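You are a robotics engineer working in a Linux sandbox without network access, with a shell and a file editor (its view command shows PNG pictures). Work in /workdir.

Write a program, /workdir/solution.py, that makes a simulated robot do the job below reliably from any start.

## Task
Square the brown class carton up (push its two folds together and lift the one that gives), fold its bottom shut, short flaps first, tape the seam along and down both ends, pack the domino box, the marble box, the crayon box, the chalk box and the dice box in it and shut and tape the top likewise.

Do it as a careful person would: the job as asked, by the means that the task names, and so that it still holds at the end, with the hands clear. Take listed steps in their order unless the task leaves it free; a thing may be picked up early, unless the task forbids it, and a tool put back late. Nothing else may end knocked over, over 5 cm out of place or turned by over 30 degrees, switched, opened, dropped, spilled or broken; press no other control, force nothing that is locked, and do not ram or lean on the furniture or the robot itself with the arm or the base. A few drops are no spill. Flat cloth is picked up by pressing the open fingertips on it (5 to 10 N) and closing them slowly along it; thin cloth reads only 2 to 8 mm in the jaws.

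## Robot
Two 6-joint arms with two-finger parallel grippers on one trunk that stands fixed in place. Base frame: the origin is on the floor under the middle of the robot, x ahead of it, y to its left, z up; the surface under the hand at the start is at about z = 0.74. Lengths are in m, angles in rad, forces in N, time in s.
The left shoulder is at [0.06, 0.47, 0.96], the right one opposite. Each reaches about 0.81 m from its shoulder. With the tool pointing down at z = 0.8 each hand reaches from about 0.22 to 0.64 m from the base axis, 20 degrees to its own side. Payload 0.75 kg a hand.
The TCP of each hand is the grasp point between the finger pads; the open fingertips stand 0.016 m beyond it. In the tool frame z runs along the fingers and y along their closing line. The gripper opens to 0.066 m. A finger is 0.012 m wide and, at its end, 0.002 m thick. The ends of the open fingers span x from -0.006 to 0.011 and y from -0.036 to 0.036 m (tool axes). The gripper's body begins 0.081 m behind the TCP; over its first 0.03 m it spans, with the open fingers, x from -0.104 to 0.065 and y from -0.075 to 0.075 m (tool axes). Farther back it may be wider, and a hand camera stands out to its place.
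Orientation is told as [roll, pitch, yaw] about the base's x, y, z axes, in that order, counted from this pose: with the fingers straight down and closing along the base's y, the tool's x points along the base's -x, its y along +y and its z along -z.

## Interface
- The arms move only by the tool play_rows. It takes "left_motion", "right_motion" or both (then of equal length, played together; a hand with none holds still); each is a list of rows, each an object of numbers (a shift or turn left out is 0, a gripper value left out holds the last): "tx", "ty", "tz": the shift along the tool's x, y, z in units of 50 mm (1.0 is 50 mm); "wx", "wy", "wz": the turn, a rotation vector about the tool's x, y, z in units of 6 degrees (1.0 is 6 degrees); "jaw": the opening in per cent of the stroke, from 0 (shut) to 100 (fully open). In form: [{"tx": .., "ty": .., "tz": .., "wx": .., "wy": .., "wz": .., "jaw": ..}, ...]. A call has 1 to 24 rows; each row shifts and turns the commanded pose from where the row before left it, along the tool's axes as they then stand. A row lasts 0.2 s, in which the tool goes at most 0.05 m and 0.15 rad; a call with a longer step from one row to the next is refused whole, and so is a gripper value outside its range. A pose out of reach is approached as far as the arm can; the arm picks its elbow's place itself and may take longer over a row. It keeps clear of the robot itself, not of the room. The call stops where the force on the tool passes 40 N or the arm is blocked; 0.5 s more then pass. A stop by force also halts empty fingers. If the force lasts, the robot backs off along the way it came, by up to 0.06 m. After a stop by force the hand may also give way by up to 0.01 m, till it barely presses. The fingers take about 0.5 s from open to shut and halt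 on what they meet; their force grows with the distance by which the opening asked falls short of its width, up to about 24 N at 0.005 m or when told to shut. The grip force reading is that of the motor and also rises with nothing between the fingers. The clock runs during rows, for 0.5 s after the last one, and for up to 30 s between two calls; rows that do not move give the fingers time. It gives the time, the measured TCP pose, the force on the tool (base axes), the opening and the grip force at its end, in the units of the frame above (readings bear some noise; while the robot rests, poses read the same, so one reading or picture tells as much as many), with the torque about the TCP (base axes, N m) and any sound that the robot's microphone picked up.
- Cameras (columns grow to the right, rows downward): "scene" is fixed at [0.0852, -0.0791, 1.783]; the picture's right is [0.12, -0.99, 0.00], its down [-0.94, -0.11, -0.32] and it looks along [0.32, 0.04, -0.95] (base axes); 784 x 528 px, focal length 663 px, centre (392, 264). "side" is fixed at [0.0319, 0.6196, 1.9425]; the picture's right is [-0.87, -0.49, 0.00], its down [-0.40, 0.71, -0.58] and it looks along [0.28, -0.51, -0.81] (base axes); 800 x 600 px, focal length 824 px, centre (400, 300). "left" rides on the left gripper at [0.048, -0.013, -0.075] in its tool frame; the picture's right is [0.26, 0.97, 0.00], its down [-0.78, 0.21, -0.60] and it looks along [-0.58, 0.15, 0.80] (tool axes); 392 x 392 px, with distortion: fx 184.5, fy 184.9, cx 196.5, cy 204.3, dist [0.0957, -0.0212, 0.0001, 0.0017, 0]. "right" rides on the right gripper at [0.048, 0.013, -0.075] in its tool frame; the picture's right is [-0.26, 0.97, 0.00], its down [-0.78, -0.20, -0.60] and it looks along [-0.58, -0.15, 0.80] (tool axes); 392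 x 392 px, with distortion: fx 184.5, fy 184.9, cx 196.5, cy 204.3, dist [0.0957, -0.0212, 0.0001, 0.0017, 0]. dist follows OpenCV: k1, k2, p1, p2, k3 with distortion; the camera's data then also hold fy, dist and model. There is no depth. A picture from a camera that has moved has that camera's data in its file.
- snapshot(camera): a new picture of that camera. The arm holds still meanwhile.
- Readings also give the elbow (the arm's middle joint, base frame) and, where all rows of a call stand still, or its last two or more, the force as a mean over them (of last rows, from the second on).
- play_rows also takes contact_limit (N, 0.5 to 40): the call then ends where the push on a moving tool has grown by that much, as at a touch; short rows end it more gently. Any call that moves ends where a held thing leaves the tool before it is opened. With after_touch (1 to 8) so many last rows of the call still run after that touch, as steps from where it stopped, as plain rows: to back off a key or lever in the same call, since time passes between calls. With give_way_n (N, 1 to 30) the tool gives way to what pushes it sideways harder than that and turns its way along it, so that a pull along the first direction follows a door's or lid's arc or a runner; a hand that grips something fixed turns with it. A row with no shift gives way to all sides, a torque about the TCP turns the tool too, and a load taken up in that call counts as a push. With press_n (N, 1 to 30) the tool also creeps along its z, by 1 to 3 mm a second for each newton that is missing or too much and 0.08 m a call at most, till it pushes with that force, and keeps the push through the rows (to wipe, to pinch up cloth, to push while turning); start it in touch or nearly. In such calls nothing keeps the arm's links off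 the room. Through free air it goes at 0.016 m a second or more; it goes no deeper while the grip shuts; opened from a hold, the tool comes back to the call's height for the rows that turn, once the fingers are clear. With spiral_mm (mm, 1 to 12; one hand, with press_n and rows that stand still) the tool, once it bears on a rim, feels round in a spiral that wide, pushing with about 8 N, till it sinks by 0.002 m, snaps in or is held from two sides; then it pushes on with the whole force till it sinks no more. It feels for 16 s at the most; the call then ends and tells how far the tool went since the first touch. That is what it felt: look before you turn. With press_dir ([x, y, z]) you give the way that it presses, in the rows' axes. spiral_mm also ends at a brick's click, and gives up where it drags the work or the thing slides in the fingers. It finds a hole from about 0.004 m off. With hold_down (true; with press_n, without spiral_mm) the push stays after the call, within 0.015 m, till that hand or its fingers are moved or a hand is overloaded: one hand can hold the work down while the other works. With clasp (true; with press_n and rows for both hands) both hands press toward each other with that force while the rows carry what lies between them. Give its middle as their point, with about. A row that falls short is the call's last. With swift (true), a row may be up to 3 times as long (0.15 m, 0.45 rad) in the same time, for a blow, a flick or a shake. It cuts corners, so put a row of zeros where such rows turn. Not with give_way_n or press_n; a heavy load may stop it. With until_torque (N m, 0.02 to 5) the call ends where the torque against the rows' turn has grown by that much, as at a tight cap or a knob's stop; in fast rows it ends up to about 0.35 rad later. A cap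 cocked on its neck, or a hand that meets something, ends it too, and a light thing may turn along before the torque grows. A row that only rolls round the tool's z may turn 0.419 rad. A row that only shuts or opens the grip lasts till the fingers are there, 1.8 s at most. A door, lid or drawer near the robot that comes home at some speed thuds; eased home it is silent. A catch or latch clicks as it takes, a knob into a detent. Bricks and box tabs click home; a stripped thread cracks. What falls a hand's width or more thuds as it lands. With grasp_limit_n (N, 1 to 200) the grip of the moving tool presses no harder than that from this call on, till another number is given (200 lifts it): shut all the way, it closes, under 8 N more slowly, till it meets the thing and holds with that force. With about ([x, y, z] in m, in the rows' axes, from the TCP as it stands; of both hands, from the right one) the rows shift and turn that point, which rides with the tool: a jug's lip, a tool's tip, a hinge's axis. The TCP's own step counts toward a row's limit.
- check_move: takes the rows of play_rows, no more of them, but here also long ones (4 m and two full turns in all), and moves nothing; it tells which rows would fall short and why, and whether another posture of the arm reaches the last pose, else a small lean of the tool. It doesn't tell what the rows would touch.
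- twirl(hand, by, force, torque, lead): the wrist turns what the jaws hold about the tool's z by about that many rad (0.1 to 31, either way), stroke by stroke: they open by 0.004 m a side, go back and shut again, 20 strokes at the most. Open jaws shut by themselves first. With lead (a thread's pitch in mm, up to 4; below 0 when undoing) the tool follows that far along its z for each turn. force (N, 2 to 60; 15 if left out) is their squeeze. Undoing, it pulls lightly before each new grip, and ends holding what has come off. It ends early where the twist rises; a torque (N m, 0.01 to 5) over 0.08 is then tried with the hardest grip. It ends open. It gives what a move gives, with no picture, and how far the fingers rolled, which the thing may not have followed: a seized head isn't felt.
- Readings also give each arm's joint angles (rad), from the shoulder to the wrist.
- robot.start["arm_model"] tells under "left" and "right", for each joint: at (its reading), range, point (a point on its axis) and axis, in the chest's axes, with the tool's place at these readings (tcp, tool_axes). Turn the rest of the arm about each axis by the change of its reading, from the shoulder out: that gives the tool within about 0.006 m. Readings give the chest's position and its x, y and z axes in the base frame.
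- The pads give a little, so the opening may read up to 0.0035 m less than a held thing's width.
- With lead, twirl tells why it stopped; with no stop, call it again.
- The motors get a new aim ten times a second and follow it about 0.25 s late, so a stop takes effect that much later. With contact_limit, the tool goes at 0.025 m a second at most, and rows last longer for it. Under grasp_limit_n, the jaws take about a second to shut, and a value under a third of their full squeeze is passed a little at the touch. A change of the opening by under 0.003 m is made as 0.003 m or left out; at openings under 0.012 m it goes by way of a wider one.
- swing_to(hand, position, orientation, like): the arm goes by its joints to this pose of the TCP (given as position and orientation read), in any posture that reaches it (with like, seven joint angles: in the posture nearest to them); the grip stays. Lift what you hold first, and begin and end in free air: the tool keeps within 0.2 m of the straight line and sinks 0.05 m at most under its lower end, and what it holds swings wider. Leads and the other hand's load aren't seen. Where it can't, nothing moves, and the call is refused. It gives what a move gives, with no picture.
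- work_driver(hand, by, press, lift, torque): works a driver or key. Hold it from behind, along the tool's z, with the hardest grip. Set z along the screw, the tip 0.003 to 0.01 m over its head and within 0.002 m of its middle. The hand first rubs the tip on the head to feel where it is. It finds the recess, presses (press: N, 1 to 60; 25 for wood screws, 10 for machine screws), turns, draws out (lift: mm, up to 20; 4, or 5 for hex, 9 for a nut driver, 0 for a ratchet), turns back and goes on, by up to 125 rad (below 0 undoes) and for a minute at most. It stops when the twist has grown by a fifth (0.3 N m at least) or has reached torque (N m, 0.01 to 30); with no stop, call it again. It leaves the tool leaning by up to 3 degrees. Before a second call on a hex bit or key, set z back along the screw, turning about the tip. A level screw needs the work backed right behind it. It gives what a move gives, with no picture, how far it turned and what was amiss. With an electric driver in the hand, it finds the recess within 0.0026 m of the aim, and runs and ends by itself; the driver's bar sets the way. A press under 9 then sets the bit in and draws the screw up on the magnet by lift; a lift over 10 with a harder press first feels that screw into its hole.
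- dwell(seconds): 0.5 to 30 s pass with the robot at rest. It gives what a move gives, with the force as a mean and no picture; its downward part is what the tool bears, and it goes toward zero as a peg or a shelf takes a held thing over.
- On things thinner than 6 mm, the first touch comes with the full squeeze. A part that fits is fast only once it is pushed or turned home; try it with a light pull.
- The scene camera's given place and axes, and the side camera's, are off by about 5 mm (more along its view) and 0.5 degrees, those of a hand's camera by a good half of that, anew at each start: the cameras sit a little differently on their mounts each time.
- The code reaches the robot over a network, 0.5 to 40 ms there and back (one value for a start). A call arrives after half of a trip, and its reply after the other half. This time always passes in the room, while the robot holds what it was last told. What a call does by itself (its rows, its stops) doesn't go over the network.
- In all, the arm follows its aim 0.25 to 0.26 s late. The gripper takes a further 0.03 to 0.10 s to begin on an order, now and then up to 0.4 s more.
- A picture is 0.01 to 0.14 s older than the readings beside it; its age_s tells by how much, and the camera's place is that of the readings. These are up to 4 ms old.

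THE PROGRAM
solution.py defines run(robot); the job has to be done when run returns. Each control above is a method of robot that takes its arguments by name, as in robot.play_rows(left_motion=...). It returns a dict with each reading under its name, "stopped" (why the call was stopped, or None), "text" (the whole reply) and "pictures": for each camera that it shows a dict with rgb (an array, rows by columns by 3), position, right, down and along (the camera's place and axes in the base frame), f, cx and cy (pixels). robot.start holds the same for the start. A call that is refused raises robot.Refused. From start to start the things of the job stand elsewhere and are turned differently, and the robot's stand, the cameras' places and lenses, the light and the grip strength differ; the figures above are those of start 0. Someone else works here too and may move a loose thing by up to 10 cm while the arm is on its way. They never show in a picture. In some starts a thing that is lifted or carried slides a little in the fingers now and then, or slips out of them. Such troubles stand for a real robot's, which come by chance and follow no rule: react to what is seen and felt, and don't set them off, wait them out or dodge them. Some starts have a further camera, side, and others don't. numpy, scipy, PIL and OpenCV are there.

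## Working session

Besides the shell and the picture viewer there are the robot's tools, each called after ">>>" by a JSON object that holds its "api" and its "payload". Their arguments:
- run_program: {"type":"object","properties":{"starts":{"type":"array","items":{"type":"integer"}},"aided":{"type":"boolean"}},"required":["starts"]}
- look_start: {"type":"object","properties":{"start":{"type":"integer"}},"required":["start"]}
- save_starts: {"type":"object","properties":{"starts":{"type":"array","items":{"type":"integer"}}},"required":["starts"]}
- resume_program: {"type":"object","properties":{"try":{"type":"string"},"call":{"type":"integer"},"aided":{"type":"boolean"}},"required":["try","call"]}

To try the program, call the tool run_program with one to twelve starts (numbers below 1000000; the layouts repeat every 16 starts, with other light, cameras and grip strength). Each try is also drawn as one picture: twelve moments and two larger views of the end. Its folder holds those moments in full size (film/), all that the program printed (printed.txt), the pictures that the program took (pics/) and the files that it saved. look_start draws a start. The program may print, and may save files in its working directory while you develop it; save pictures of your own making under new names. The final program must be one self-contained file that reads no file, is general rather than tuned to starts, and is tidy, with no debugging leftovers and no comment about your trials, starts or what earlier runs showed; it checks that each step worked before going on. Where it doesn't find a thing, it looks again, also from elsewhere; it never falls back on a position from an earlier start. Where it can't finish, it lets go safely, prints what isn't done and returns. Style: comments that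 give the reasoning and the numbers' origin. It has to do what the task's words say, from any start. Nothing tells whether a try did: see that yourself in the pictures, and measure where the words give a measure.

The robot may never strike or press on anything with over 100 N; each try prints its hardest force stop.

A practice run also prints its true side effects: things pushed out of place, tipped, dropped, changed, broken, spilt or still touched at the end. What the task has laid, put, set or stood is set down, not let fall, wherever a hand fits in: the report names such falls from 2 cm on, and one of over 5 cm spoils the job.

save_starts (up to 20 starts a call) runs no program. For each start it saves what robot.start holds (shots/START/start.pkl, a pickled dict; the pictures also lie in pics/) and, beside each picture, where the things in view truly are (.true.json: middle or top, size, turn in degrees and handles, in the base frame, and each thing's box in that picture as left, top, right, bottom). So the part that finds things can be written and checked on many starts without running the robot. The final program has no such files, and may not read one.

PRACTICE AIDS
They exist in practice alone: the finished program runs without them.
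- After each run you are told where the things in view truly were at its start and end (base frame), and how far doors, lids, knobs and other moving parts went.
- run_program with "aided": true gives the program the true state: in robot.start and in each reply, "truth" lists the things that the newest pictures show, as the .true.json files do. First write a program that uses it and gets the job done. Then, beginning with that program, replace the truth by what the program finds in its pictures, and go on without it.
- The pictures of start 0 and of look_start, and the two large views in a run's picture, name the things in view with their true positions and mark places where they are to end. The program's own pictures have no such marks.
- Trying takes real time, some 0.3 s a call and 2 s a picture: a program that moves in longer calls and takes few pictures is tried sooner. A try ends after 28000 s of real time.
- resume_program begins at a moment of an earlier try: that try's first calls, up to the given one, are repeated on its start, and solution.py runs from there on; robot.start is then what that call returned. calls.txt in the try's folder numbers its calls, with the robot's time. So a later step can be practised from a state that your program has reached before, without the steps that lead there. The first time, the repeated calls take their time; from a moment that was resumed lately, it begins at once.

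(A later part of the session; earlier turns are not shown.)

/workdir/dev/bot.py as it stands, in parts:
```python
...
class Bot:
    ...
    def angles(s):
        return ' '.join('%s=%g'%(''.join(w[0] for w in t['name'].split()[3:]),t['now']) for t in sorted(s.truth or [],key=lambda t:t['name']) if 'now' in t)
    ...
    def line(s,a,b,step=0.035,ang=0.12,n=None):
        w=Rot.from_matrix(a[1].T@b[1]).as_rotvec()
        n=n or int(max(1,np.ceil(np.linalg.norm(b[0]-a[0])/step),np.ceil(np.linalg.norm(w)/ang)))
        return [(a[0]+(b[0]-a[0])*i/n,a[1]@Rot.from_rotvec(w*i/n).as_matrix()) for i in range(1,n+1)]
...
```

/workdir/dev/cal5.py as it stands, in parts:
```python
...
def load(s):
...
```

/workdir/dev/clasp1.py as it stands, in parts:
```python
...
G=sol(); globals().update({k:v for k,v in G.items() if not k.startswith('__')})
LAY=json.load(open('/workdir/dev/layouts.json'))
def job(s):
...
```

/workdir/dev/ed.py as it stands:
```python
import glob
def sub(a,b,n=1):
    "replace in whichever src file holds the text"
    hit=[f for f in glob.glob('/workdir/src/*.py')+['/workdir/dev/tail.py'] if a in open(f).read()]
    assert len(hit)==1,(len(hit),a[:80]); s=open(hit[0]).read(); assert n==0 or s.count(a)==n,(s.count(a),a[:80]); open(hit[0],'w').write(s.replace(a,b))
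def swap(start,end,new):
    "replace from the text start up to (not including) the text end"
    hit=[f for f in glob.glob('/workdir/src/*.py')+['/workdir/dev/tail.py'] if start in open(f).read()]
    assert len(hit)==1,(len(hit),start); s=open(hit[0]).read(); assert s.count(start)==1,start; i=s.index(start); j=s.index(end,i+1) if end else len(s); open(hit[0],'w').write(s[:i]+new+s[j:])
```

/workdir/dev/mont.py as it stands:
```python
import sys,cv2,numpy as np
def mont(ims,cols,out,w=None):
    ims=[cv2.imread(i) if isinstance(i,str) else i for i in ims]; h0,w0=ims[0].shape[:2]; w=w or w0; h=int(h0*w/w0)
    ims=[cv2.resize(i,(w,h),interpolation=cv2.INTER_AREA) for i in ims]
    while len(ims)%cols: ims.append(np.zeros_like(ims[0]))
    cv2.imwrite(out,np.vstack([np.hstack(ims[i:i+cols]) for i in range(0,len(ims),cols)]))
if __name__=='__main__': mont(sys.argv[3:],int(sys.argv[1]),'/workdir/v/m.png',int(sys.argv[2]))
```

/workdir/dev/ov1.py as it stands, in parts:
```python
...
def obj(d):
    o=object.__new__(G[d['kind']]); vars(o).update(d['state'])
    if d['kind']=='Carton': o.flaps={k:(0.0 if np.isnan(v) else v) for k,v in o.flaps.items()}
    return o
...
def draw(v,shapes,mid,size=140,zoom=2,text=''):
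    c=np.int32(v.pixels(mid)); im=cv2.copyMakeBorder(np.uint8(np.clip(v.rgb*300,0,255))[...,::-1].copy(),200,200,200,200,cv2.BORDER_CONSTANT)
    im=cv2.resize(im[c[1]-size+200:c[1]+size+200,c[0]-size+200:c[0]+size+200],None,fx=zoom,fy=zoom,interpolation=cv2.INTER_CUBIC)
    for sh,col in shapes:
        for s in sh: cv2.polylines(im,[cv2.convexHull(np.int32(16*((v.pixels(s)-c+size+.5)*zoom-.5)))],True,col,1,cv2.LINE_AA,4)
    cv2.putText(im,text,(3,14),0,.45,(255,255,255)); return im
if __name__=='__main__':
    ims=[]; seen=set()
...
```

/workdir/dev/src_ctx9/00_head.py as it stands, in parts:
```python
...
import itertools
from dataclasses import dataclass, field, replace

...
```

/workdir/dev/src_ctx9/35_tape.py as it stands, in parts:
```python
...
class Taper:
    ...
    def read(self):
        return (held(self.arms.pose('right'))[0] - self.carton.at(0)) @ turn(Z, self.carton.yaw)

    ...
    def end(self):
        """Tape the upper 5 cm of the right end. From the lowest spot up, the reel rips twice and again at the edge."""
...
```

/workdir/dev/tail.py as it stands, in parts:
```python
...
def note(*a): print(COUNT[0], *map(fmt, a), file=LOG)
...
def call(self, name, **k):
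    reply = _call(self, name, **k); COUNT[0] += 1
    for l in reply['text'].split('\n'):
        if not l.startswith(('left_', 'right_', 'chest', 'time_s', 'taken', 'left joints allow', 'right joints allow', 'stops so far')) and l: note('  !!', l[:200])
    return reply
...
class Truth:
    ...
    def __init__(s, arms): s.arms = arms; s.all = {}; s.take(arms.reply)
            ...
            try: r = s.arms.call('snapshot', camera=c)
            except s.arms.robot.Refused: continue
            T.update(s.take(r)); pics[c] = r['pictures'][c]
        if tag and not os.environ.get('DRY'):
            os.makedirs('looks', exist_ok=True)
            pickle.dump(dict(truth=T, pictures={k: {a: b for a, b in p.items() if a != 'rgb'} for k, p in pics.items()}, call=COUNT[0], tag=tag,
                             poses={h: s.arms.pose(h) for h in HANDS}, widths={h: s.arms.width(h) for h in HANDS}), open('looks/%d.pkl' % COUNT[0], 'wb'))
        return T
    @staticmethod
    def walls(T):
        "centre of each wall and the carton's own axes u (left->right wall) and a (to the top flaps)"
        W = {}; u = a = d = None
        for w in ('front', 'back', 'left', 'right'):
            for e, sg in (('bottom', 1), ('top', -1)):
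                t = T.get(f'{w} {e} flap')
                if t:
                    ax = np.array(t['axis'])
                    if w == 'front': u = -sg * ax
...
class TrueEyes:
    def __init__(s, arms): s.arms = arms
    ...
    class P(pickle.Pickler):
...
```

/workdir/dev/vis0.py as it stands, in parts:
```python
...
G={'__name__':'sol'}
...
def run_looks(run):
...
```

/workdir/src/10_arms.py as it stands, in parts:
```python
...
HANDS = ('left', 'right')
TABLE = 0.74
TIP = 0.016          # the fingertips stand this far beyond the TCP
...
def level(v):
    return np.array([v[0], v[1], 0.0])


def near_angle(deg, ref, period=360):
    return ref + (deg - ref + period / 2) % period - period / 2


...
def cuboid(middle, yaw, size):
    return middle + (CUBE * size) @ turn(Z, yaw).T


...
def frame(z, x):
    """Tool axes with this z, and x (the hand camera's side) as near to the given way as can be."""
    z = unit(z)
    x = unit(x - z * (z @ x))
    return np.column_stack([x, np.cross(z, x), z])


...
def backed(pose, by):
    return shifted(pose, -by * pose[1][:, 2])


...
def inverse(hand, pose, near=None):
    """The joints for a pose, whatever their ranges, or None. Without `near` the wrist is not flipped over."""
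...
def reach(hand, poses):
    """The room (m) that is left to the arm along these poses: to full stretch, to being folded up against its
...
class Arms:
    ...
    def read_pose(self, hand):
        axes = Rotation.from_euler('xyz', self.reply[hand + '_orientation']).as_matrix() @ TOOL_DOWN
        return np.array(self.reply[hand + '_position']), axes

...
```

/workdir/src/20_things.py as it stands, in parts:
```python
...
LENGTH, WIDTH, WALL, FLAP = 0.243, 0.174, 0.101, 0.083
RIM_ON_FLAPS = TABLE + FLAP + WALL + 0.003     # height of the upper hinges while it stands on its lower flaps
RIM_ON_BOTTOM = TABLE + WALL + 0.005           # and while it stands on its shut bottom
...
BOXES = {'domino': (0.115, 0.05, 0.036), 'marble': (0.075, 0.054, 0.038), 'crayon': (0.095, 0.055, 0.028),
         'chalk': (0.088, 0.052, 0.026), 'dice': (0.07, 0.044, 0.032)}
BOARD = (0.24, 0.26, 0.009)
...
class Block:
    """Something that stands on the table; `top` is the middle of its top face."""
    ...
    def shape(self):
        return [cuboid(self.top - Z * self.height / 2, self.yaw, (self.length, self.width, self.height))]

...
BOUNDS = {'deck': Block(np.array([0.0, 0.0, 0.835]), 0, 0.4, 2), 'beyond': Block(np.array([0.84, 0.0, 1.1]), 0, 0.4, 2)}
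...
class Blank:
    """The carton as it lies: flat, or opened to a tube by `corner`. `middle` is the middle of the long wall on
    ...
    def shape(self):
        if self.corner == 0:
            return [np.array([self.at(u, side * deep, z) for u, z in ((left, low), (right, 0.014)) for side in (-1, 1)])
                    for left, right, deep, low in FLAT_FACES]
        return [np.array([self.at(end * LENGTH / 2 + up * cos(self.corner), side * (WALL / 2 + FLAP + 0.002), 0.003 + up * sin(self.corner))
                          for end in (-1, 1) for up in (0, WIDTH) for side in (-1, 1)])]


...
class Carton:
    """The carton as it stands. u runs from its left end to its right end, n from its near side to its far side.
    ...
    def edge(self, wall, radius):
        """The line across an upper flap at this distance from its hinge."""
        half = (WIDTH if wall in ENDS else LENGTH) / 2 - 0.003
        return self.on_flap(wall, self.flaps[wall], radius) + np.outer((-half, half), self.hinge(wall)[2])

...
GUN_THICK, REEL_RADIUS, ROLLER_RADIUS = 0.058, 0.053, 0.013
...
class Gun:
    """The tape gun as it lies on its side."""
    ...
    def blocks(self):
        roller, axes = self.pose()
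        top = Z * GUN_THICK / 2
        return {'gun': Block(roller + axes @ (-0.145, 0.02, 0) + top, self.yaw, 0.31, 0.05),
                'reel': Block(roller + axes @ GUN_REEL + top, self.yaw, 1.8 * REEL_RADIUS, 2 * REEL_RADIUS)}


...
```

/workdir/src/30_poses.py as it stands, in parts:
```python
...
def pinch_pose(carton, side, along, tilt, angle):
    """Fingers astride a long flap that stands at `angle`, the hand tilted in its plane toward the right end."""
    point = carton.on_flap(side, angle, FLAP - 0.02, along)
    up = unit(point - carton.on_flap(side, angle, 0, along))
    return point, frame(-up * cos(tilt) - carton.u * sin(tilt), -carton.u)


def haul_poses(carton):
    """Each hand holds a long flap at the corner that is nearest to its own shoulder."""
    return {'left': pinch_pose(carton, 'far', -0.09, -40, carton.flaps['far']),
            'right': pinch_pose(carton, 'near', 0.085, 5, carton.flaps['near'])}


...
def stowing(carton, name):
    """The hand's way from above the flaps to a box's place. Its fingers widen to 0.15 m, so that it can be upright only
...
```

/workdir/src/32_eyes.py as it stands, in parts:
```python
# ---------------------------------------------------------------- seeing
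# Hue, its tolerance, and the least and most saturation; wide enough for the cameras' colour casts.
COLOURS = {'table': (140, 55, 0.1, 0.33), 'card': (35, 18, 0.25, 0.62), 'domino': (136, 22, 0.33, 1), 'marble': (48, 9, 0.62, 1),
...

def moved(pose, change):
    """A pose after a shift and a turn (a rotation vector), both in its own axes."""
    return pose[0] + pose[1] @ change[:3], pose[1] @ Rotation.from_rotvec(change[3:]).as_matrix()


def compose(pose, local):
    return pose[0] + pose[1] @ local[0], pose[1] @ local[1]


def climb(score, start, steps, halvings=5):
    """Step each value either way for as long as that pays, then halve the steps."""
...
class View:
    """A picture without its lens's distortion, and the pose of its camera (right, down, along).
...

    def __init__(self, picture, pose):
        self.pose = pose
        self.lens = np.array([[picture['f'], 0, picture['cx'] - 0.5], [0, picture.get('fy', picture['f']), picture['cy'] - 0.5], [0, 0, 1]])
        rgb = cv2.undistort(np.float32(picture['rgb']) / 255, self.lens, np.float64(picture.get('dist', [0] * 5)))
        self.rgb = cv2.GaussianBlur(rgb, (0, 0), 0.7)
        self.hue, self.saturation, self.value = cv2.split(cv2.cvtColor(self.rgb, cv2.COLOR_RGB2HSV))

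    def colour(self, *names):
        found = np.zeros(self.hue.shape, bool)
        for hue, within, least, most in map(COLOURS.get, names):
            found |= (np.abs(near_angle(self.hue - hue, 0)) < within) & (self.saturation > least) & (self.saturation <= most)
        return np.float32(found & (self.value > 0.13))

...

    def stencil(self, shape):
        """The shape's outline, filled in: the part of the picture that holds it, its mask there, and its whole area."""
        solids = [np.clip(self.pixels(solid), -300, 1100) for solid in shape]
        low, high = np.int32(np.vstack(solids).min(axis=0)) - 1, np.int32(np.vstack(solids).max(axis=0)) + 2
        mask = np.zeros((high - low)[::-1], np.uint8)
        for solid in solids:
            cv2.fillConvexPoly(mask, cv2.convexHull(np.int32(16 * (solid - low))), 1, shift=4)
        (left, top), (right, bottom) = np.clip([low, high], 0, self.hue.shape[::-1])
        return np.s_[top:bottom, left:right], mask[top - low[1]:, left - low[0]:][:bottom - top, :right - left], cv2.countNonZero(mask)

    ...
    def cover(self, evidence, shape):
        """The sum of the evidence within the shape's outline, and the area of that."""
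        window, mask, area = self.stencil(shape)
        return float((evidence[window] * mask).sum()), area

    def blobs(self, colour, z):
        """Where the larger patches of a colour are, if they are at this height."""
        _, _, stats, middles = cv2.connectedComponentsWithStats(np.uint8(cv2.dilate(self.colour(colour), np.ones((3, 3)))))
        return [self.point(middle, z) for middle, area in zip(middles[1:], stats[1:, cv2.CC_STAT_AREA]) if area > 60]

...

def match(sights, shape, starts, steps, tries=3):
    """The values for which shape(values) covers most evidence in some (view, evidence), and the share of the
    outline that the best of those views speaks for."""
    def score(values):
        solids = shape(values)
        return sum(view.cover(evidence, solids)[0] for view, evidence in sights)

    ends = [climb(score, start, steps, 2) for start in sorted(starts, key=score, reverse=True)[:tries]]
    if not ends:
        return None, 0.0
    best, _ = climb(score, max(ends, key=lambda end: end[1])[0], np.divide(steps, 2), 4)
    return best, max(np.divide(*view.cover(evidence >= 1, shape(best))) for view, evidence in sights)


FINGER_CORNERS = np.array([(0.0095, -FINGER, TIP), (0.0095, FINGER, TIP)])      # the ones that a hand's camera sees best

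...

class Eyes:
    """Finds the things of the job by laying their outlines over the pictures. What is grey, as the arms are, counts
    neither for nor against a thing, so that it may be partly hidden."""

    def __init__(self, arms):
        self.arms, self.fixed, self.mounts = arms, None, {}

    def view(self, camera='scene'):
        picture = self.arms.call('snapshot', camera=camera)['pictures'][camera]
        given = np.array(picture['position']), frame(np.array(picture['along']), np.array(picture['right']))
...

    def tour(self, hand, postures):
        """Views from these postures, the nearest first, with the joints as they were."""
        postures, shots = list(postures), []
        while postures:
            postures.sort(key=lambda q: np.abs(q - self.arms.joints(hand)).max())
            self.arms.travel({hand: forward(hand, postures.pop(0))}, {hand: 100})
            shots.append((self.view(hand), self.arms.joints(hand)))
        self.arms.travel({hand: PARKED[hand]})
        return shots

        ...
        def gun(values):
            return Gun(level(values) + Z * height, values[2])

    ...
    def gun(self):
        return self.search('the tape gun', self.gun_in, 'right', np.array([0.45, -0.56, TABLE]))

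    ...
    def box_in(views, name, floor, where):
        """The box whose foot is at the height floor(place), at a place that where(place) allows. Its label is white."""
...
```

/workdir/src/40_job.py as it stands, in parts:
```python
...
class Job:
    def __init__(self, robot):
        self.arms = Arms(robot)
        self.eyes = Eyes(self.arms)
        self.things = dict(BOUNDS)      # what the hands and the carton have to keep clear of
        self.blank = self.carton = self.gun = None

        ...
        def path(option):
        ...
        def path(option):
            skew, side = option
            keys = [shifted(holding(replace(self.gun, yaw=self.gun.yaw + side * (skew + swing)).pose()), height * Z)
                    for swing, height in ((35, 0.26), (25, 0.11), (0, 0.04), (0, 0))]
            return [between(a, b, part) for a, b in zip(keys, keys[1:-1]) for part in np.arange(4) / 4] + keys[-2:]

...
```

View /workdir/v/m.png

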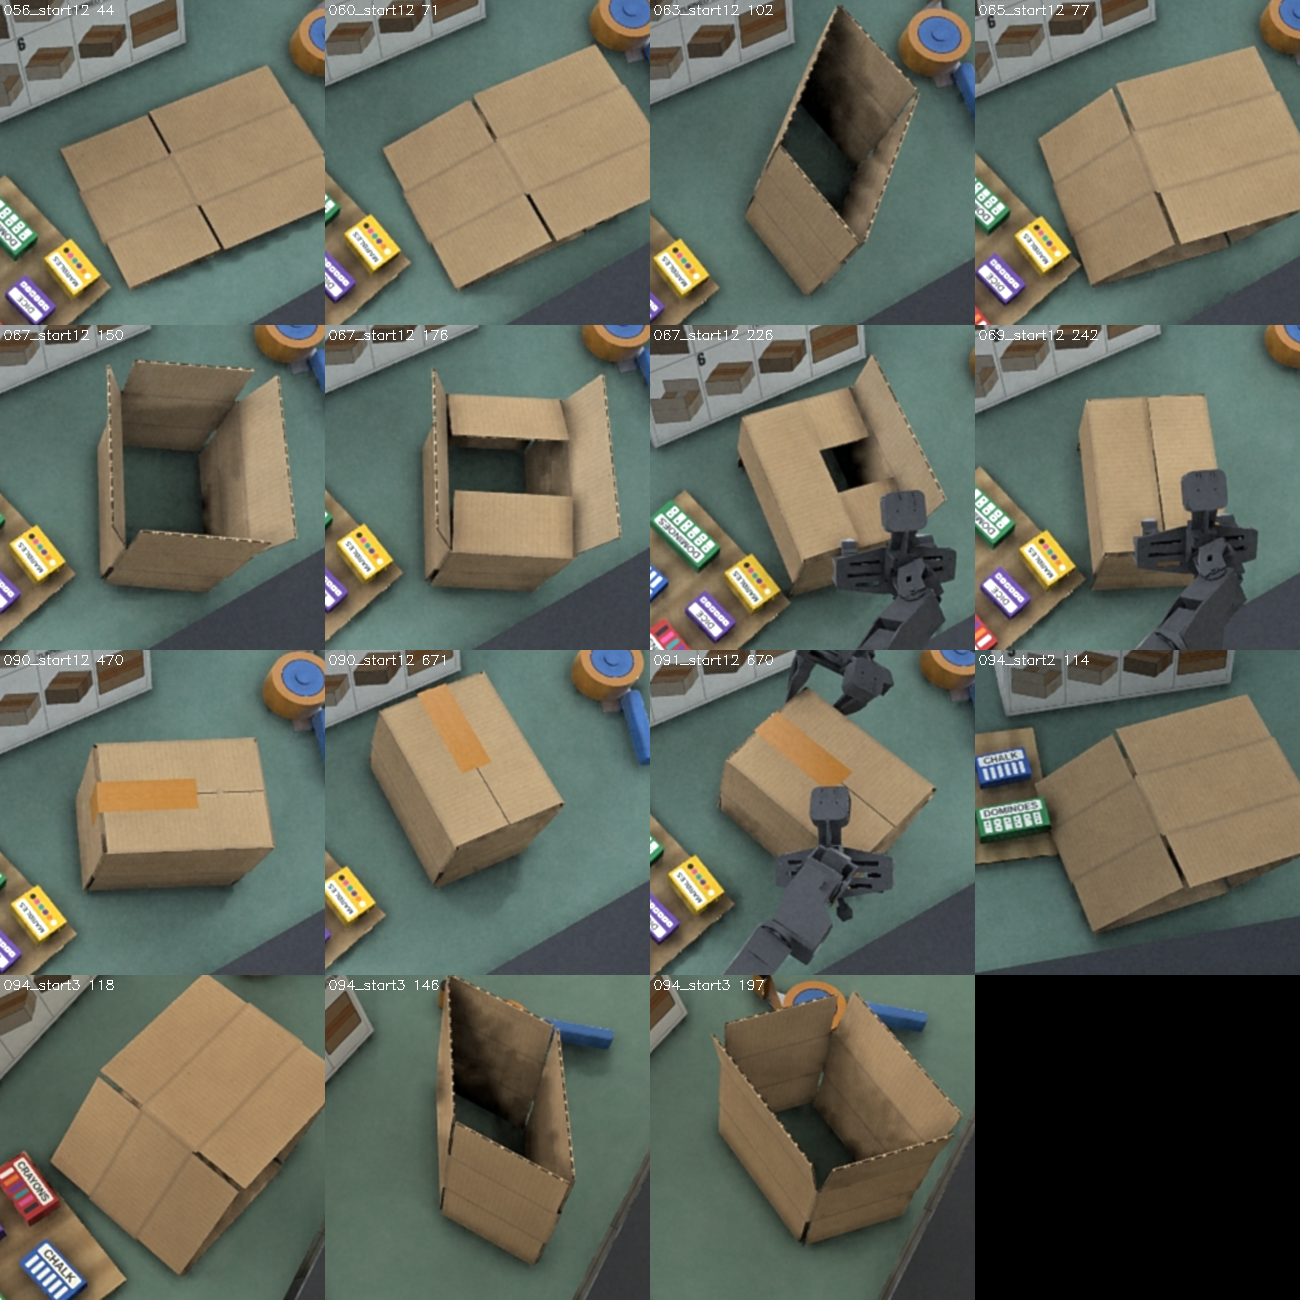

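```bash
cd /workdir; cat > /tmp/e.py <<'EOF'
import sys; sys.path.insert(0,'/workdir/dev')
from ed import *
swap("# Hue, its tolerance", "def moved(", '''# Hue, its tolerance, and the least and most saturation, once a camera's cast is taken out by the table's colour.
COLOURS = {'table': (147, 45, 0.1, 0.42), 'card': (35, 18, 0.25, 0.75), 'domino': (138, 22, 0.42, 1), 'marble': (48, 9, 0.62, 1),
           'crayon': (0, 14, 0.5, 1), 'chalk': (218, 14, 0.38, 1), 'dice': (266, 18, 0.33, 1)}
TABLE_RGB = np.float32([0.81, 1, 0.895])


''')
swap("    def __init__(self, picture, pose):", "    def colour(self, *names):", '''    def __init__(self, picture, pose, gains=None):
        self.pose = pose
        self.lens = np.array([[picture['f'], 0, picture['cx'] - 0.5], [0, picture.get('fy', picture['f']), picture['cy'] - 0.5], [0, 0, 1]])
        rgb = cv2.undistort(np.float32(picture['rgb']) / 255, self.lens, np.float64(picture.get('dist', [0] * 5)))
        self.gains = self.balance(rgb) if gains is None else gains
        self.rgb = cv2.GaussianBlur(rgb, (0, 0), 0.7) * self.gains
        self.hue, self.saturation, self.value = cv2.split(cv2.cvtColor(self.rgb, cv2.COLOR_RGB2HSV))

    def balance(self, rgb):
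        """The gains for red, green and blue that give the table its usual colour."""
        window, mask, _ = self.stencil([cuboid(np.array([0.42, -0.15, TABLE]), 0, (0.4, 0.9, 0))], rgb)
        seen = rgb[window][mask > 0]
        table = np.median(seen[(seen[:, 1] > 1.06 * seen[:, 0]) & (seen[:, 1] > 0.9 * seen[:, 2]) & (seen[:, 1] > 0.2)], axis=0)
        return TABLE_RGB * table[1] / table

''')
sub("    def stencil(self, shape):", "    def stencil(self, shape, picture=None):")
sub("np.clip([low, high], 0, self.hue.shape[::-1])", "np.clip([low, high], 0, self.size)")
sub("    def stencil(self, shape, picture=None):", "    def stencil(self, shape):")
sub("(0.4, 0.9, 0))], rgb)", "(0.4, 0.9, 0))])")
sub("        self.pose = pose\n        self.lens", "        self.pose, self.size = pose, picture['rgb'].shape[1::-1]\n        self.lens")
sub('''    def blobs(self, colour, z):''', '''    @cached_property
    def edges(self):
        """Where the brightness changes, from 0 to 1."""
        shade = np.log(self.value + 0.05)
        return cv2.GaussianBlur(np.hypot(*np.gradient(shade)).clip(0, 0.1) / 0.1, (0, 0), 1.2)

    def trace(self, line):
        """How many pixels of edge there are along a line."""
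        pixels = np.float32(np.linspace(*self.pixels(line), 30))[None]
        return cv2.remap(self.edges, pixels, None, cv2.INTER_LINEAR).mean() * np.linalg.norm(pixels[0, 0] - pixels[0, -1])

    def blobs(self, colour, z):''')
swap("def match(sights", "FINGER_CORNERS =", '''def match(sights, shape, starts, steps, bonus=lambda values: 0):
    """The values for which shape(values) covers most evidence in some (view, evidence), and the share of the
    outline that the best of those views speaks for."""
    def score(values):
        solids = shape(values)
        return sum(view.cover(evidence, solids)[0] for view, evidence in sights) + bonus(values)

    ends = [climb(score, start, steps, 2) for start in sorted(starts, key=score, reverse=True)[:3]]
    if not ends:
        return None, 0.0
    best, _ = climb(score, max(ends, key=lambda end: end[1])[0], np.divide(steps, 2), 4)
    return best, max(np.divide(*view.cover(evidence >= 1, shape(best))) for view, evidence in sights)


''')
swap("    def __init__(self, arms):\n        self.arms, self.fixed", "    def tour(self", '''    def __init__(self, arms, things):
        self.arms, self.things, self.fixed, self.mounts, self.gains = arms, things, None, {}, {}

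    def view(self, camera='scene'):
        picture = self.arms.call('snapshot', camera=camera)['pictures'][camera]
        pose = np.array(picture['position']), frame(np.array(picture['along']), np.array(picture['right']))
        if camera in HANDS:
            position, axes = self.arms.read_pose(camera)
            mount = self.mounts.setdefault(camera, ((pose[0] - position) @ axes, axes.T @ pose[1]))
            pose = compose(self.arms.pose(camera), mount)
        view = View(picture, self.fixed if self.fixed and camera == 'scene' else pose, self.gains.get(camera))
        self.gains[camera] = view.gains
        return view

''')
sub("self.eyes = Eyes(self.arms)\n        self.things = dict(BOUNDS)      # what the hands and the carton have to keep clear of", "self.things = dict(BOUNDS)      # what the hands and the carton have to keep clear of\n        self.eyes = Eyes(self.arms, self.things)")
sub("self.yaw, 0.31, 0.05),", "self.yaw, 0.31, 0.05, GUN_THICK),")
sub("1.8 * REEL_RADIUS, 2 * REEL_RADIUS)", "2 * REEL_RADIUS, 2 * REEL_RADIUS, GUN_THICK)")
sub('''    @staticmethod
    def gun_in(views, near=None):''', '''    def card(self, view):
        """The evidence for the carton. The board and the reel are brown too, and count for nothing."""
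        brown = [solid for name in ('board', 'reel') if name in self.things for solid in self.things[name].shape()]
        card = view.colour('card')
        return card * (1 - view.mask(brown) if brown else 1) - np.maximum(view.colour('table'), 0.5 * (1 - card) * (view.value > 0.42))

    def tube_in(self, views, guess):
        def tube(values):
            return Blank(level(values), values[2], max(values[3], 1))

        starts = [(*guess.middle[:2] + (x, y), guess.yaw + yaw, corner) for x in SEARCH for y in SEARCH for yaw in (-20, 0, 20) for corner in (5, 45)]
        values, share = match([(view, self.card(view)) for view in views], lambda v: tube(v).shape(), starts, (0.015, 0.015, 6, 8))
        note('tube', values, share)
        return tube(values) if share > 0.75 else None

    def carton_in(self, views, guess):
        """First the walls are placed, then each flap is tried at all angles. Its free edge shows even in front of card."""
        def carton(values):
            return Carton(level(values), values[2], guess.rim, values[3], dict(zip(guess.flaps, values[4:])))

        def bonus(values):
            """In pixels; a flap that is 20 degrees from where it is expected costs about two rows of them."""
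            tried = carton(values)
            return sum(4 * view.trace(tried.edge(wall, FLAP)) for view in views for wall in tried.flaps) - 12 * np.abs(values[4:] - flaps).sum()

        sights, flaps = [(view, self.card(view)) for view in views], np.array(list(guess.flaps.values()), float)
        starts = [(*guess.middle[:2] + (x, y), guess.yaw + yaw, guess.corner) for x in SEARCH for y in SEARCH for yaw in range(-75, 76, 25)]
        values, _ = match(sights, lambda v: carton([*v, *flaps]).shape(), starts, (0.015, 0.015, 6, 8))
        values, picks = np.append(values, flaps), np.eye(8)[4:]
        for _ in range(2):
            starts = [values + pick * (angle - values @ pick) for pick in picks for angle in range(-40, 111, 10)]
            values, share = match(sights, lambda v: carton(v).shape(), [values] + starts, (0.004, 0.004, 2, 3, 6, 6, 6, 6), bonus)
        note('carton', carton(values), share)
        return carton(values) if share > 0.55 else None

    @staticmethod
    def gun_in(views, near=None):''')
sub("class Eyes:\n", "SEARCH = np.arange(-0.12, 0.121, 0.04)       # someone may have moved a thing by 10 cm\n\n\nclass Eyes:\n")
sub("from dataclasses import", "from functools import cached_property\nfrom dataclasses import")
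EOF
python3 /tmp/e.py; cat src/00_head.py; cd dev; cat > ct1.py <<'EOF'
from ov1 import *
import time
LAY=json.load(open('layouts.json')); G['note']=lambda *a:SH.append(a[-1]); SH=[]
def eyes(s):
    L=LAY[str(s%16)]; th={'board':Block(np.array([*L['board'][:2],0.749]),L['board'][2],*BOARD)}; th.update(Gun(np.array([*L['gun'][:2],0.769]),L['gun'][2]).blocks()); return Eyes(None,th)
def fmt(a): return '(%.3f,%.3f y%.0f c%.0f %s)'%(*a.middle[:2],a.yaw,a.corner,' '.join('%s%.0f'%(k[0].upper(),v) for k,v in getattr(a,'flaps',{}).items()))
if __name__=='__main__':
  rng=np.random.default_rng(0); ims=[]; seen=set()
  for d in D:
    if d['tag'] not in('carton','tube'): continue
    o=obj(d); key=(d['run'][4:],d['kind'],round(o.corner/15),round(o.yaw/30))+(tuple(round(f/45) for f in o.flaps.values())+(round(o.rim,1),) if d['kind']=='Carton' else ())
    if key in seen: continue
    seen.add(key); v=view(d); e=eyes(int(d['run'].split('start')[1])); g=replace(o,middle=o.middle+level(rng.normal(0,.03,3)),yaw=o.yaw+rng.normal(0,8),corner=o.corner+rng.normal(0,10)); t0=time.time()
    if d['kind']=='Carton': g.rim=RIM_ON_FLAPS if o.rim>.89 else RIM_ON_BOTTOM; g.flaps={k:f+rng.normal(0,8) for k,f in o.flaps.items()}; f=e.carton_in([v],g)
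    else: f=e.tube_in([v],g)
    if f is None: print(d['run'],d['call'],'NONE',SH[-1]); ims.append(draw(v,[],o.middle+Z*.85,130,1.25)); continue
    print(d['run'],d['call'],fmt(o),'err',((f.middle-o.middle)*1000).round()[:2],'y%.1f c%.1f'%(f.yaw-o.yaw,f.corner-o.corner),[round(f.flaps[k]-o.flaps[k]) for k in o.flaps] if d['kind']=='Carton' else '','%.2f %.1fs'%(SH[-1],time.time()-t0))
    ims.append(draw(v,[(f.shape(),(255,255,0))],o.middle+Z*.85,130,1.0,d['run']+' %d'%d['call']))
  mont(ims[:25],5,'/workdir/v/m.png')
EOF
python3 ct1.py
```

```text
"""Square up a carton, shut and tape its bottom, pack five boxes in it, and shut and tape its top."""
import itertools
from functools import cached_property
from dataclasses import dataclass, field, replace

import cv2
import numpy as np
from scipy.optimize import least_squares
from scipy.spatial.transform import Rotation

056_start12 44 (0.442,-0.165 y-96 c90 ) err [-9. -6.] y0.5 c-89.0  0.98 0.1s
060_start12 71 (0.387,-0.175 y-95 c22 ) err [-8. -9.] y0.4 c-1.5  0.97 0.1s
063_start12 102 (0.412,-0.220 y-53 c58 L0 R0 N0 F0) err [-6. -4.] y-0.4 c-1.2 [2, -2, -2, 3] 0.84 1.3s
065_start12 77 (0.406,-0.149 y-102 c48 ) err [-10.  -6.] y0.7 c1.5  0.96 0.1s
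065_start12 103 (0.390,-0.086 y-61 c43 L1 R0 N-1 F-4) err [-10.   1.] y1.1 c-1.3 [5, -6, -1, -1] 0.76 1.2s
067_start12 150 (0.362,-0.175 y-31 c87 L-2 R-1 N-18 F-21) err [-8. -4.] y0.3 c0.5 [4, -2, -2, 1] 0.96 1.3s
067_start12 176 (0.361,-0.170 y-31 c89 L79 R70 N-18 F-21) err [-6. -6.] y-0.3 c-0.4 [-3, 4, -1, 0] 0.97 1.4s
067_start12 226 (0.449,-0.114 y-10 c88 L90 R90 N-8 F90) err [-8. -8.] y0.1 c1.0 [0, 6, 2, -5] 0.78 1.5s
069_start12 216 (0.376,-0.165 y-30 c91 L90 R90 N-18 F90) err [-10. -12.] y0.2 c1.5 [-2, 13, 6, 5] 0.77 1.4s
069_start12 242 (0.394,-0.134 y-26 c90 L90 R90 N88 F90) err [-13.  -9.] y2.8 c-5.2 [15, -11, 9, 6] 0.69 1.3s
090_start12 422 (0.452,-0.196 y-5 c90 L90 R90 N90 F90) err [-10.  -7.] y-0.1 c0.2 [-8, -10, 5, -3] 0.96 1.3s
090_start12 446 (0.415,-0.139 y43 c90 L90 R90 N90 F90) err [-5. -6.] y-1.0 c1.4 [-3, -6, 2, -3] 0.96 1.3s
090_start12 470 (0.412,-0.207 y-117 c90 L0 R90 N0 F0) err [-4. -3.] y-0.2 c-1.6 [8, -1, 45, 30] 0.94 1.4s
090_start12 490 (0.467,-0.160 y-82 c90 L90 R90 N90 F90) err [-6. -3.] y-0.3 c-0.3 [-5, 1, -1, 2] 0.97 1.1s
090_start12 671 (0.372,-0.210 y-16 c89 L0 R0 N89 F0) err [108.   2.] y39.4 c34.4 [9, 6, 7, 1] 0.87 1.1s
091_start12 451 (0.404,-0.182 y-105 c90 L0 R90 N0 F0) err [-28. -21.] y-0.0 c40.1 [10, -8, 3, 2] 0.82 1.3s
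091_start12 670 (0.374,-0.169 y-58 c90 L-1 R-0 N1 F4) err [ 20. -34.] y75.6 c-2.5 [9, -5, 7, 3] 0.80 1.4s
094_start2 114 (0.370,-0.101 y-82 c44 ) err [ 1. -5.] y0.3 c1.3  0.97 0.1s
094_start3 118 (0.440,0.012 y-103 c45 ) err [-4. -9.] y0.4 c2.5  0.98 0.1s
094_start3 146 (0.406,-0.182 y-61 c57 L0 R0 N-0 F0) err [-1. -7.] y0.8 c-0.4 [2, -3, -2, 1] 0.72 1.5s
094_start3 197 (0.377,-0.163 y-29 c76 L-8 R-1 N-11 F-13) err [-2. -4.] y0.5 c0.2 [2, -6, -7, 4] 0.89 1.4s
094_start3 225 (0.310,-0.186 y-134 c40 L0 R-8 N0 F-20) err [-1. -9.] y-2.2 c3.8 [4, 0, -11, -3] 0.86 1.4s
094_start3 245 (0.391,-0.114 y-44 c60 L-8 R1 N-19 F-12) err [-35.  57.] y66.9 c-19.9 [-2, -3, 2, -3] 0.81 1.2s
```

View /workdir/v/m.png

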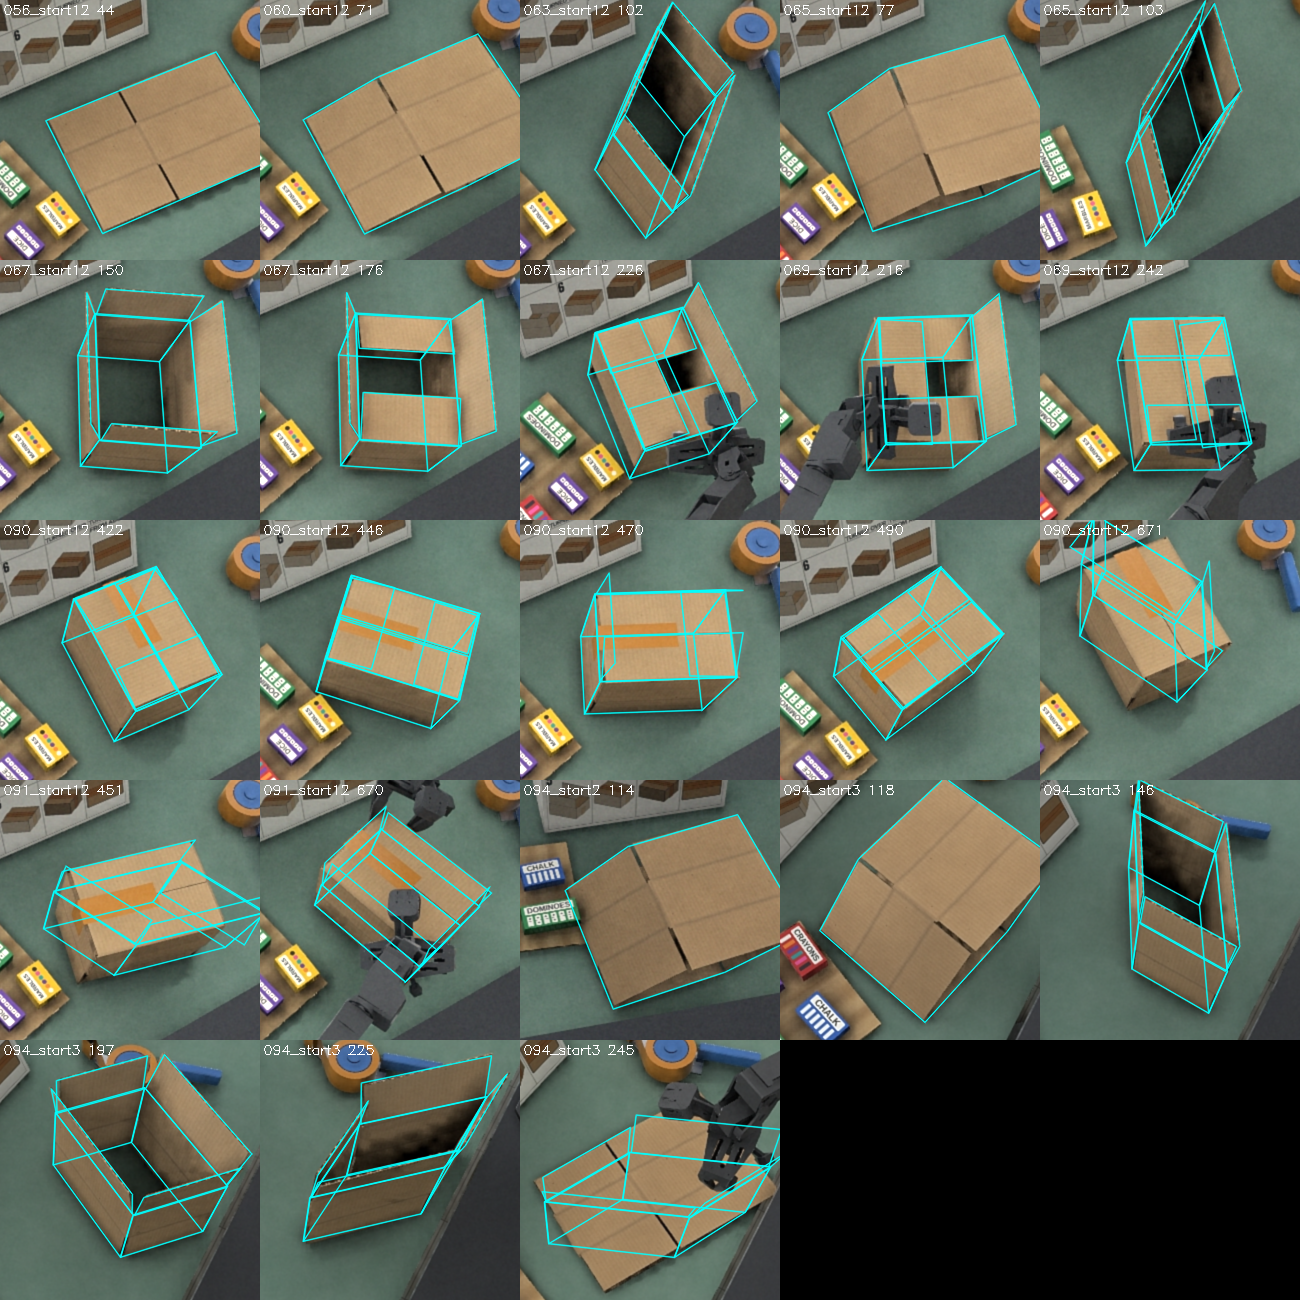

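```bash
cd /workdir/dev; cat > /tmp/r.py <<'EOF'
import sys; sys.path.insert(0,'/workdir/dev')
from vis0 import *
for rim in (RIM_ON_FLAPS,RIM_ON_BOTTOM):
 for c in (Carton(np.array([.375,-.165,0]),-42,rim),Carton(np.array([.39,-.16,0]),-50,rim,56),Carton(np.array([.39,-.16,0]),-50,rim,140),Carton(np.array([.385,-.19,0]),-58,rim)):
  print(rim,c.middle,c.corner,end=': ')
  for along,tilt in ((-.09,-40),(-.07,-40),(-.06,-40),(-.06,-45),(-.05,-45),(-.05,-50),(-.07,-35)):
    p=pinch_pose(c,'far',along,tilt,0); print('%3d'%(1000*reach('left',[p,backed(p,.05)])),end=' ')
  print()
# clearance of the left hand from the left short flap
for along,tilt in ((-.09,-40),(-.07,-40),(-.06,-40),(-.06,-45),(-.05,-45),(-.05,-50),(-.07,-35)):
  out=[]
  for corner,op in ((56,.066),(90,.066),(140,0)):
    c=Carton(np.array([.39,-.16,0]),-50,RIM_ON_FLAPS,corner); p=pinch_pose(c,'far',along,tilt,0); w=op/2
    F=np.array([(x*(.006+.012*b/.08)/.018,s*(w+.002+.45*b*t),TIP-b) for b in np.arange(0,.1,.004) for x in(-.018,.018) for s in(-1,1) for t in(0,.5,1)]); P=p[0]+F@p[1].T
    e=c.edge('left',FLAP); E=np.linspace(*e,60); out.append(round(1000*np.linalg.norm(P[:,None]-E,axis=2).min()))
  print(along,tilt,out)
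EOF
python3 /tmp/r.py
```

```text
0.9269999999999999 [ 0.375 -0.165  0.   ] 90.0:  94  76  67  80  74  59  60 
0.9269999999999999 [ 0.39 -0.16  0.  ] 56:  40  21  12  27  18  33   5 
0.9269999999999999 [ 0.39 -0.16  0.  ] 140:  68  74  77  50  53  27 101 
0.9269999999999999 [ 0.385 -0.19   0.   ] 90.0:  56  37  28  44  34  49  21 
0.846 [ 0.375 -0.165  0.   ] 90.0:  54  61  65  42  45  26  84 
0.846 [ 0.39 -0.16  0.  ] 56:  61  41  32  46  36  27  26 
0.846 [ 0.39 -0.16  0.  ] 140:  23  29  33   8  11  -7  55 
0.846 [ 0.385 -0.19   0.   ] 90.0:  57  58  48  42  47  13  43 
-0.09 -40 [15, 1, 1]
-0.07 -40 [27, 14, 3]
-0.06 -40 [33, 20, 2]
-0.06 -45 [27, 15, 3]
-0.05 -45 [33, 21, 2]
-0.05 -50 [26, 15, 2]
-0.07 -35 [32, 18, 1]
```

```bash
cd /workdir/dev; cat > off.py <<'EOF'
import numpy as np, glob, json, itertools, time
np.set_printoptions(precision=3, suppress=True, linewidth=200)
G={'__name__':'sol'}
exec(''.join(open(f).read() for f in sorted(glob.glob('/workdir/src/*.py'))),G); G['note']=lambda *a:None; globals().update({k:v for k,v in G.items() if not k.startswith('__')})
Job.note=staticmethod(lambda *a:None)
LAY=json.load(open('/workdir/dev/layouts.json'))
def job(s):
    j=object.__new__(Job); L=LAY[str(s)]; j.things=dict(BOUNDS)
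    j.things.update({n:Block(np.array([*L[n][:2],0.749+z[2]]),L[n][2],*z) for n,z in BOXES.items()})
    j.things['board']=Block(np.array([*L['board'][:2],0.749]),L['board'][2],*BOARD)
    j.gun=Gun(np.array([*L['gun'][:2],0.769]),L['gun'][2]); j.things.update(j.gun.blocks()); return j
EOF
cat > /tmp/r.py <<'EOF'
import sys; sys.path.insert(0,'/workdir/dev')
from off import *
for yaw in (-75,-60,-45,-30):
    print(yaw,*['|'+' '.join('%3d/%3d'%(1000*min(reach('right',stowing(c,n)) for n in BOXES),1000*min(reach(h,[backed(p,.05),p]) for h,p in haul_poses(c).items())) for y in(-.14,-.17,-.2,-.23) for c in [Carton(np.array([x,y,0]),yaw,RIM_ON_BOTTOM)]) for x in(.36,.39,.42)])
c=Carton(np.array([.39,-.17,0]),-50,RIM_ON_BOTTOM)
for n in BOXES:
    print(n,[round(1000*reach('right',[p])) for p in stowing(c,n)],inverse('right',stowing(c,n)[0]).round(1),inverse('right',stowing(c,n)[-1]).round(1))
EOF
python3 /tmp/r.py
```

```text
-75 | 15/ 72   5/ 70  -2/ 46  -8/ 23 | 24/ 72  15/ 51   8/ 28   2/  5 | 35/ 52  26/ 31  19/  9  14/-12
-60 | 20/ 32  14/ 43  10/ 56   9/ 54 | 32/ 42  26/ 52  22/ 64  20/ 39 | 44/ 53  38/ 64  34/ 47  32/ 23
-45 | 38/ 37  34/ 49  23/ 64  12/ 65 | 50/ 38  38/ 51  26/ 66  15/ 53 | 53/ 42  43/ 56  31/ 65  20/ 39
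-30 | 24/ 81  12/ 93   1/ 82  -9/ 54 | 30/ 77  18/ 90   7/ 72  -2/ 45 | 37/ 75  26/ 88  15/ 61   5/ 34
domino [94, 132, 127, 120, 100] [0.7 0.3 1.3 0.3 1.5 1.5] [0.7 0.7 1.5 0.3 1.3 1.5]
marble [107, 145, 111, 72, 39] [0.7 0.3 1.4 0.3 1.4 1.5] [0.8 0.5 1.9 0.6 0.4 1.1]
crayon [110, 146, 113, 77, 46] [ 0.8  0.3  1.4 -0.3  1.4 -1.4] [ 0.7  0.6  1.8 -0.7  0.5 -0.9]
chalk [97, 135, 131, 120, 99] [ 0.8  0.3  1.4 -0.3  1.5 -1.5] [ 0.7  0.7  1.5 -0.3  1.3 -1.5]
dice [106, 141, 130, 101, 84] [ 0.8  0.3  1.4 -0.3  1.4 -1.4] [ 0.8  0.5  1.7 -0.5  0.7 -1.1]
```

```bash
cd /workdir/dev; cat > near1.py <<'EOF'
from vis0 import *
from mont import mont
SH=[]; G['note']=lambda *a:SH.append(a[-1]); ims=[]
def mk(p,gains=None):
    p=dict(p,rgb=cv2.imread(p['file'])[...,::-1].copy()); return View(p,(np.array(p['position']),frame(np.array(p['along']),np.array(p['right']))),gains)
for s in (1,5,8,14):
    L=run_looks(f'/workdir/runs/092_start{s}'); T={}; gains={}
    for d in L: T.update(d['truth'])
    for d in L:
        for c,p in d['pictures'].items():
            if c=='scene' or 'file' not in p or d['tag']=='park': continue
            v=mk(p,gains.get(c,np.float32([1,1,1]))); 
            if d['tag'] in BOXES:
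                t=T[d['tag']+' box']; b=Eyes.box_in([v],d['tag'],lambda p:.749,lambda p:True); o=b and ((b.top-t['centre'])[:2]*1000,near_angle(b.yaw-t['yaw'],0,180))
            elif d['tag']=='gun':
                t=T['blue tape gun']; b=Eyes.gun_in([v]); o=b and ((b.handle-t['handles'][0])[:2]*1000,b.yaw-t['yaw'])
            else: continue
            print(s,d['tag'],'%.2f'%SH[-1],o and (o[0].round(),round(o[1],1)),end=' | ')
            im=np.uint8(np.clip(v.rgb*255,0,255))[...,::-1].copy()
            for q in (b.shape() if b else []): cv2.polylines(im,[cv2.convexHull(np.int32(v.pixels(q)))],True,(255,255,0),1)
            if s in(1,8): ims.append(im)
    print()
mont(ims,7,'/workdir/v/m.png',190)
EOF
python3 near1.py | sed 's/array//g; s/np.float64//g'
```

```text
1 gun 0.77 (([ -5., -10.]), (1.8)) | 1 domino 0.21 (([ 6., -0.]), (-1.0)) | 1 domino 0.18 (([10., 33.]), (87.0)) | 1 marble 0.44 (([4., 1.]), (0.0)) | 1 crayon 0.44 (([-3.,  0.]), (0.0)) | 1 chalk 0.47 (([6., 1.]), (0.0)) | 1 dice 0.52 (([3., 1.]), (0.0)) | 1 dice 0.56 (([3., 1.]), (0.0)) | 1 gun 0.85 (([-12.,  -1.]), (1.0)) | 1 gun 0.89 (([-6.,  6.]), (2.1)) | 1 gun 0.91 (([ 0., 10.]), (2.5)) | 
5 gun 0.81 (([-2., 23.]), (-6.2)) | 5 domino 0.28 (([ 0., -1.]), (-2.0)) | 5 domino 0.31 (([ 2., -1.]), (-2.0)) | 5 marble 0.36 (([-1., -1.]), (-1.5)) | 5 crayon 0.44 (([ 0., -1.]), (-2.0)) | 5 chalk 0.42 (([-0., -0.]), (-2.0)) | 5 dice 0.42 (([ 0., -0.]), (-2.0)) | 5 dice 0.44 (([ 0., -0.]), (-2.0)) | 5 gun 0.92 (([24., 16.]), (-4.0)) | 5 gun 0.95 (([ 3., -6.]), (-6.2)) | 5 gun 0.93 (([ -1., -12.]), (-6.2)) | 
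8 gun 0.80 (([19., 35.]), (-0.4)) | 8 domino 0.32 (([ 2., -6.]), (-2.0)) | 8 domino 0.34 (([ 0., -6.]), (-2.0)) | 8 marble 0.38 (([ 2., -3.]), (-1.0)) | 8 crayon 0.43 (([ 2., -5.]), (-1.0)) | 8 chalk 0.43 (([ 0., -8.]), (-2.0)) | 8 dice 0.46 (([ 1., -5.]), (-1.5)) | 8 dice 0.47 (([-0., -5.]), (-1.5)) | 8 gun 0.82 (([25., 10.]), (-1.9)) | 8 gun 0.94 (([ 14., -15.]), (-4.9)) | 8 gun 0.91 (([  1., -22.]), (-5.6)) | 
14 domino 0.21 (([1., 4.]), (-2.0)) | 14 domino 0.26 (([1., 4.]), (-1.5)) | 14 marble 0.30 (([-1.,  3.]), (-1.0)) | 14 crayon 0.45 (([-0.,  3.]), (-3.0)) | 14 chalk 0.38 (([1., 4.]), (-2.0)) | 14 dice 0.39 (([1., 3.]), (-1.5)) | 14 dice 0.42 (([2., 2.]), (-2.0)) | 14 gun 0.63 None | 14 gun 0.83 (([ -4., -14.]), (-4.2)) | 14 gun 0.78 (([-18., -12.]), (-3.9)) | 
```

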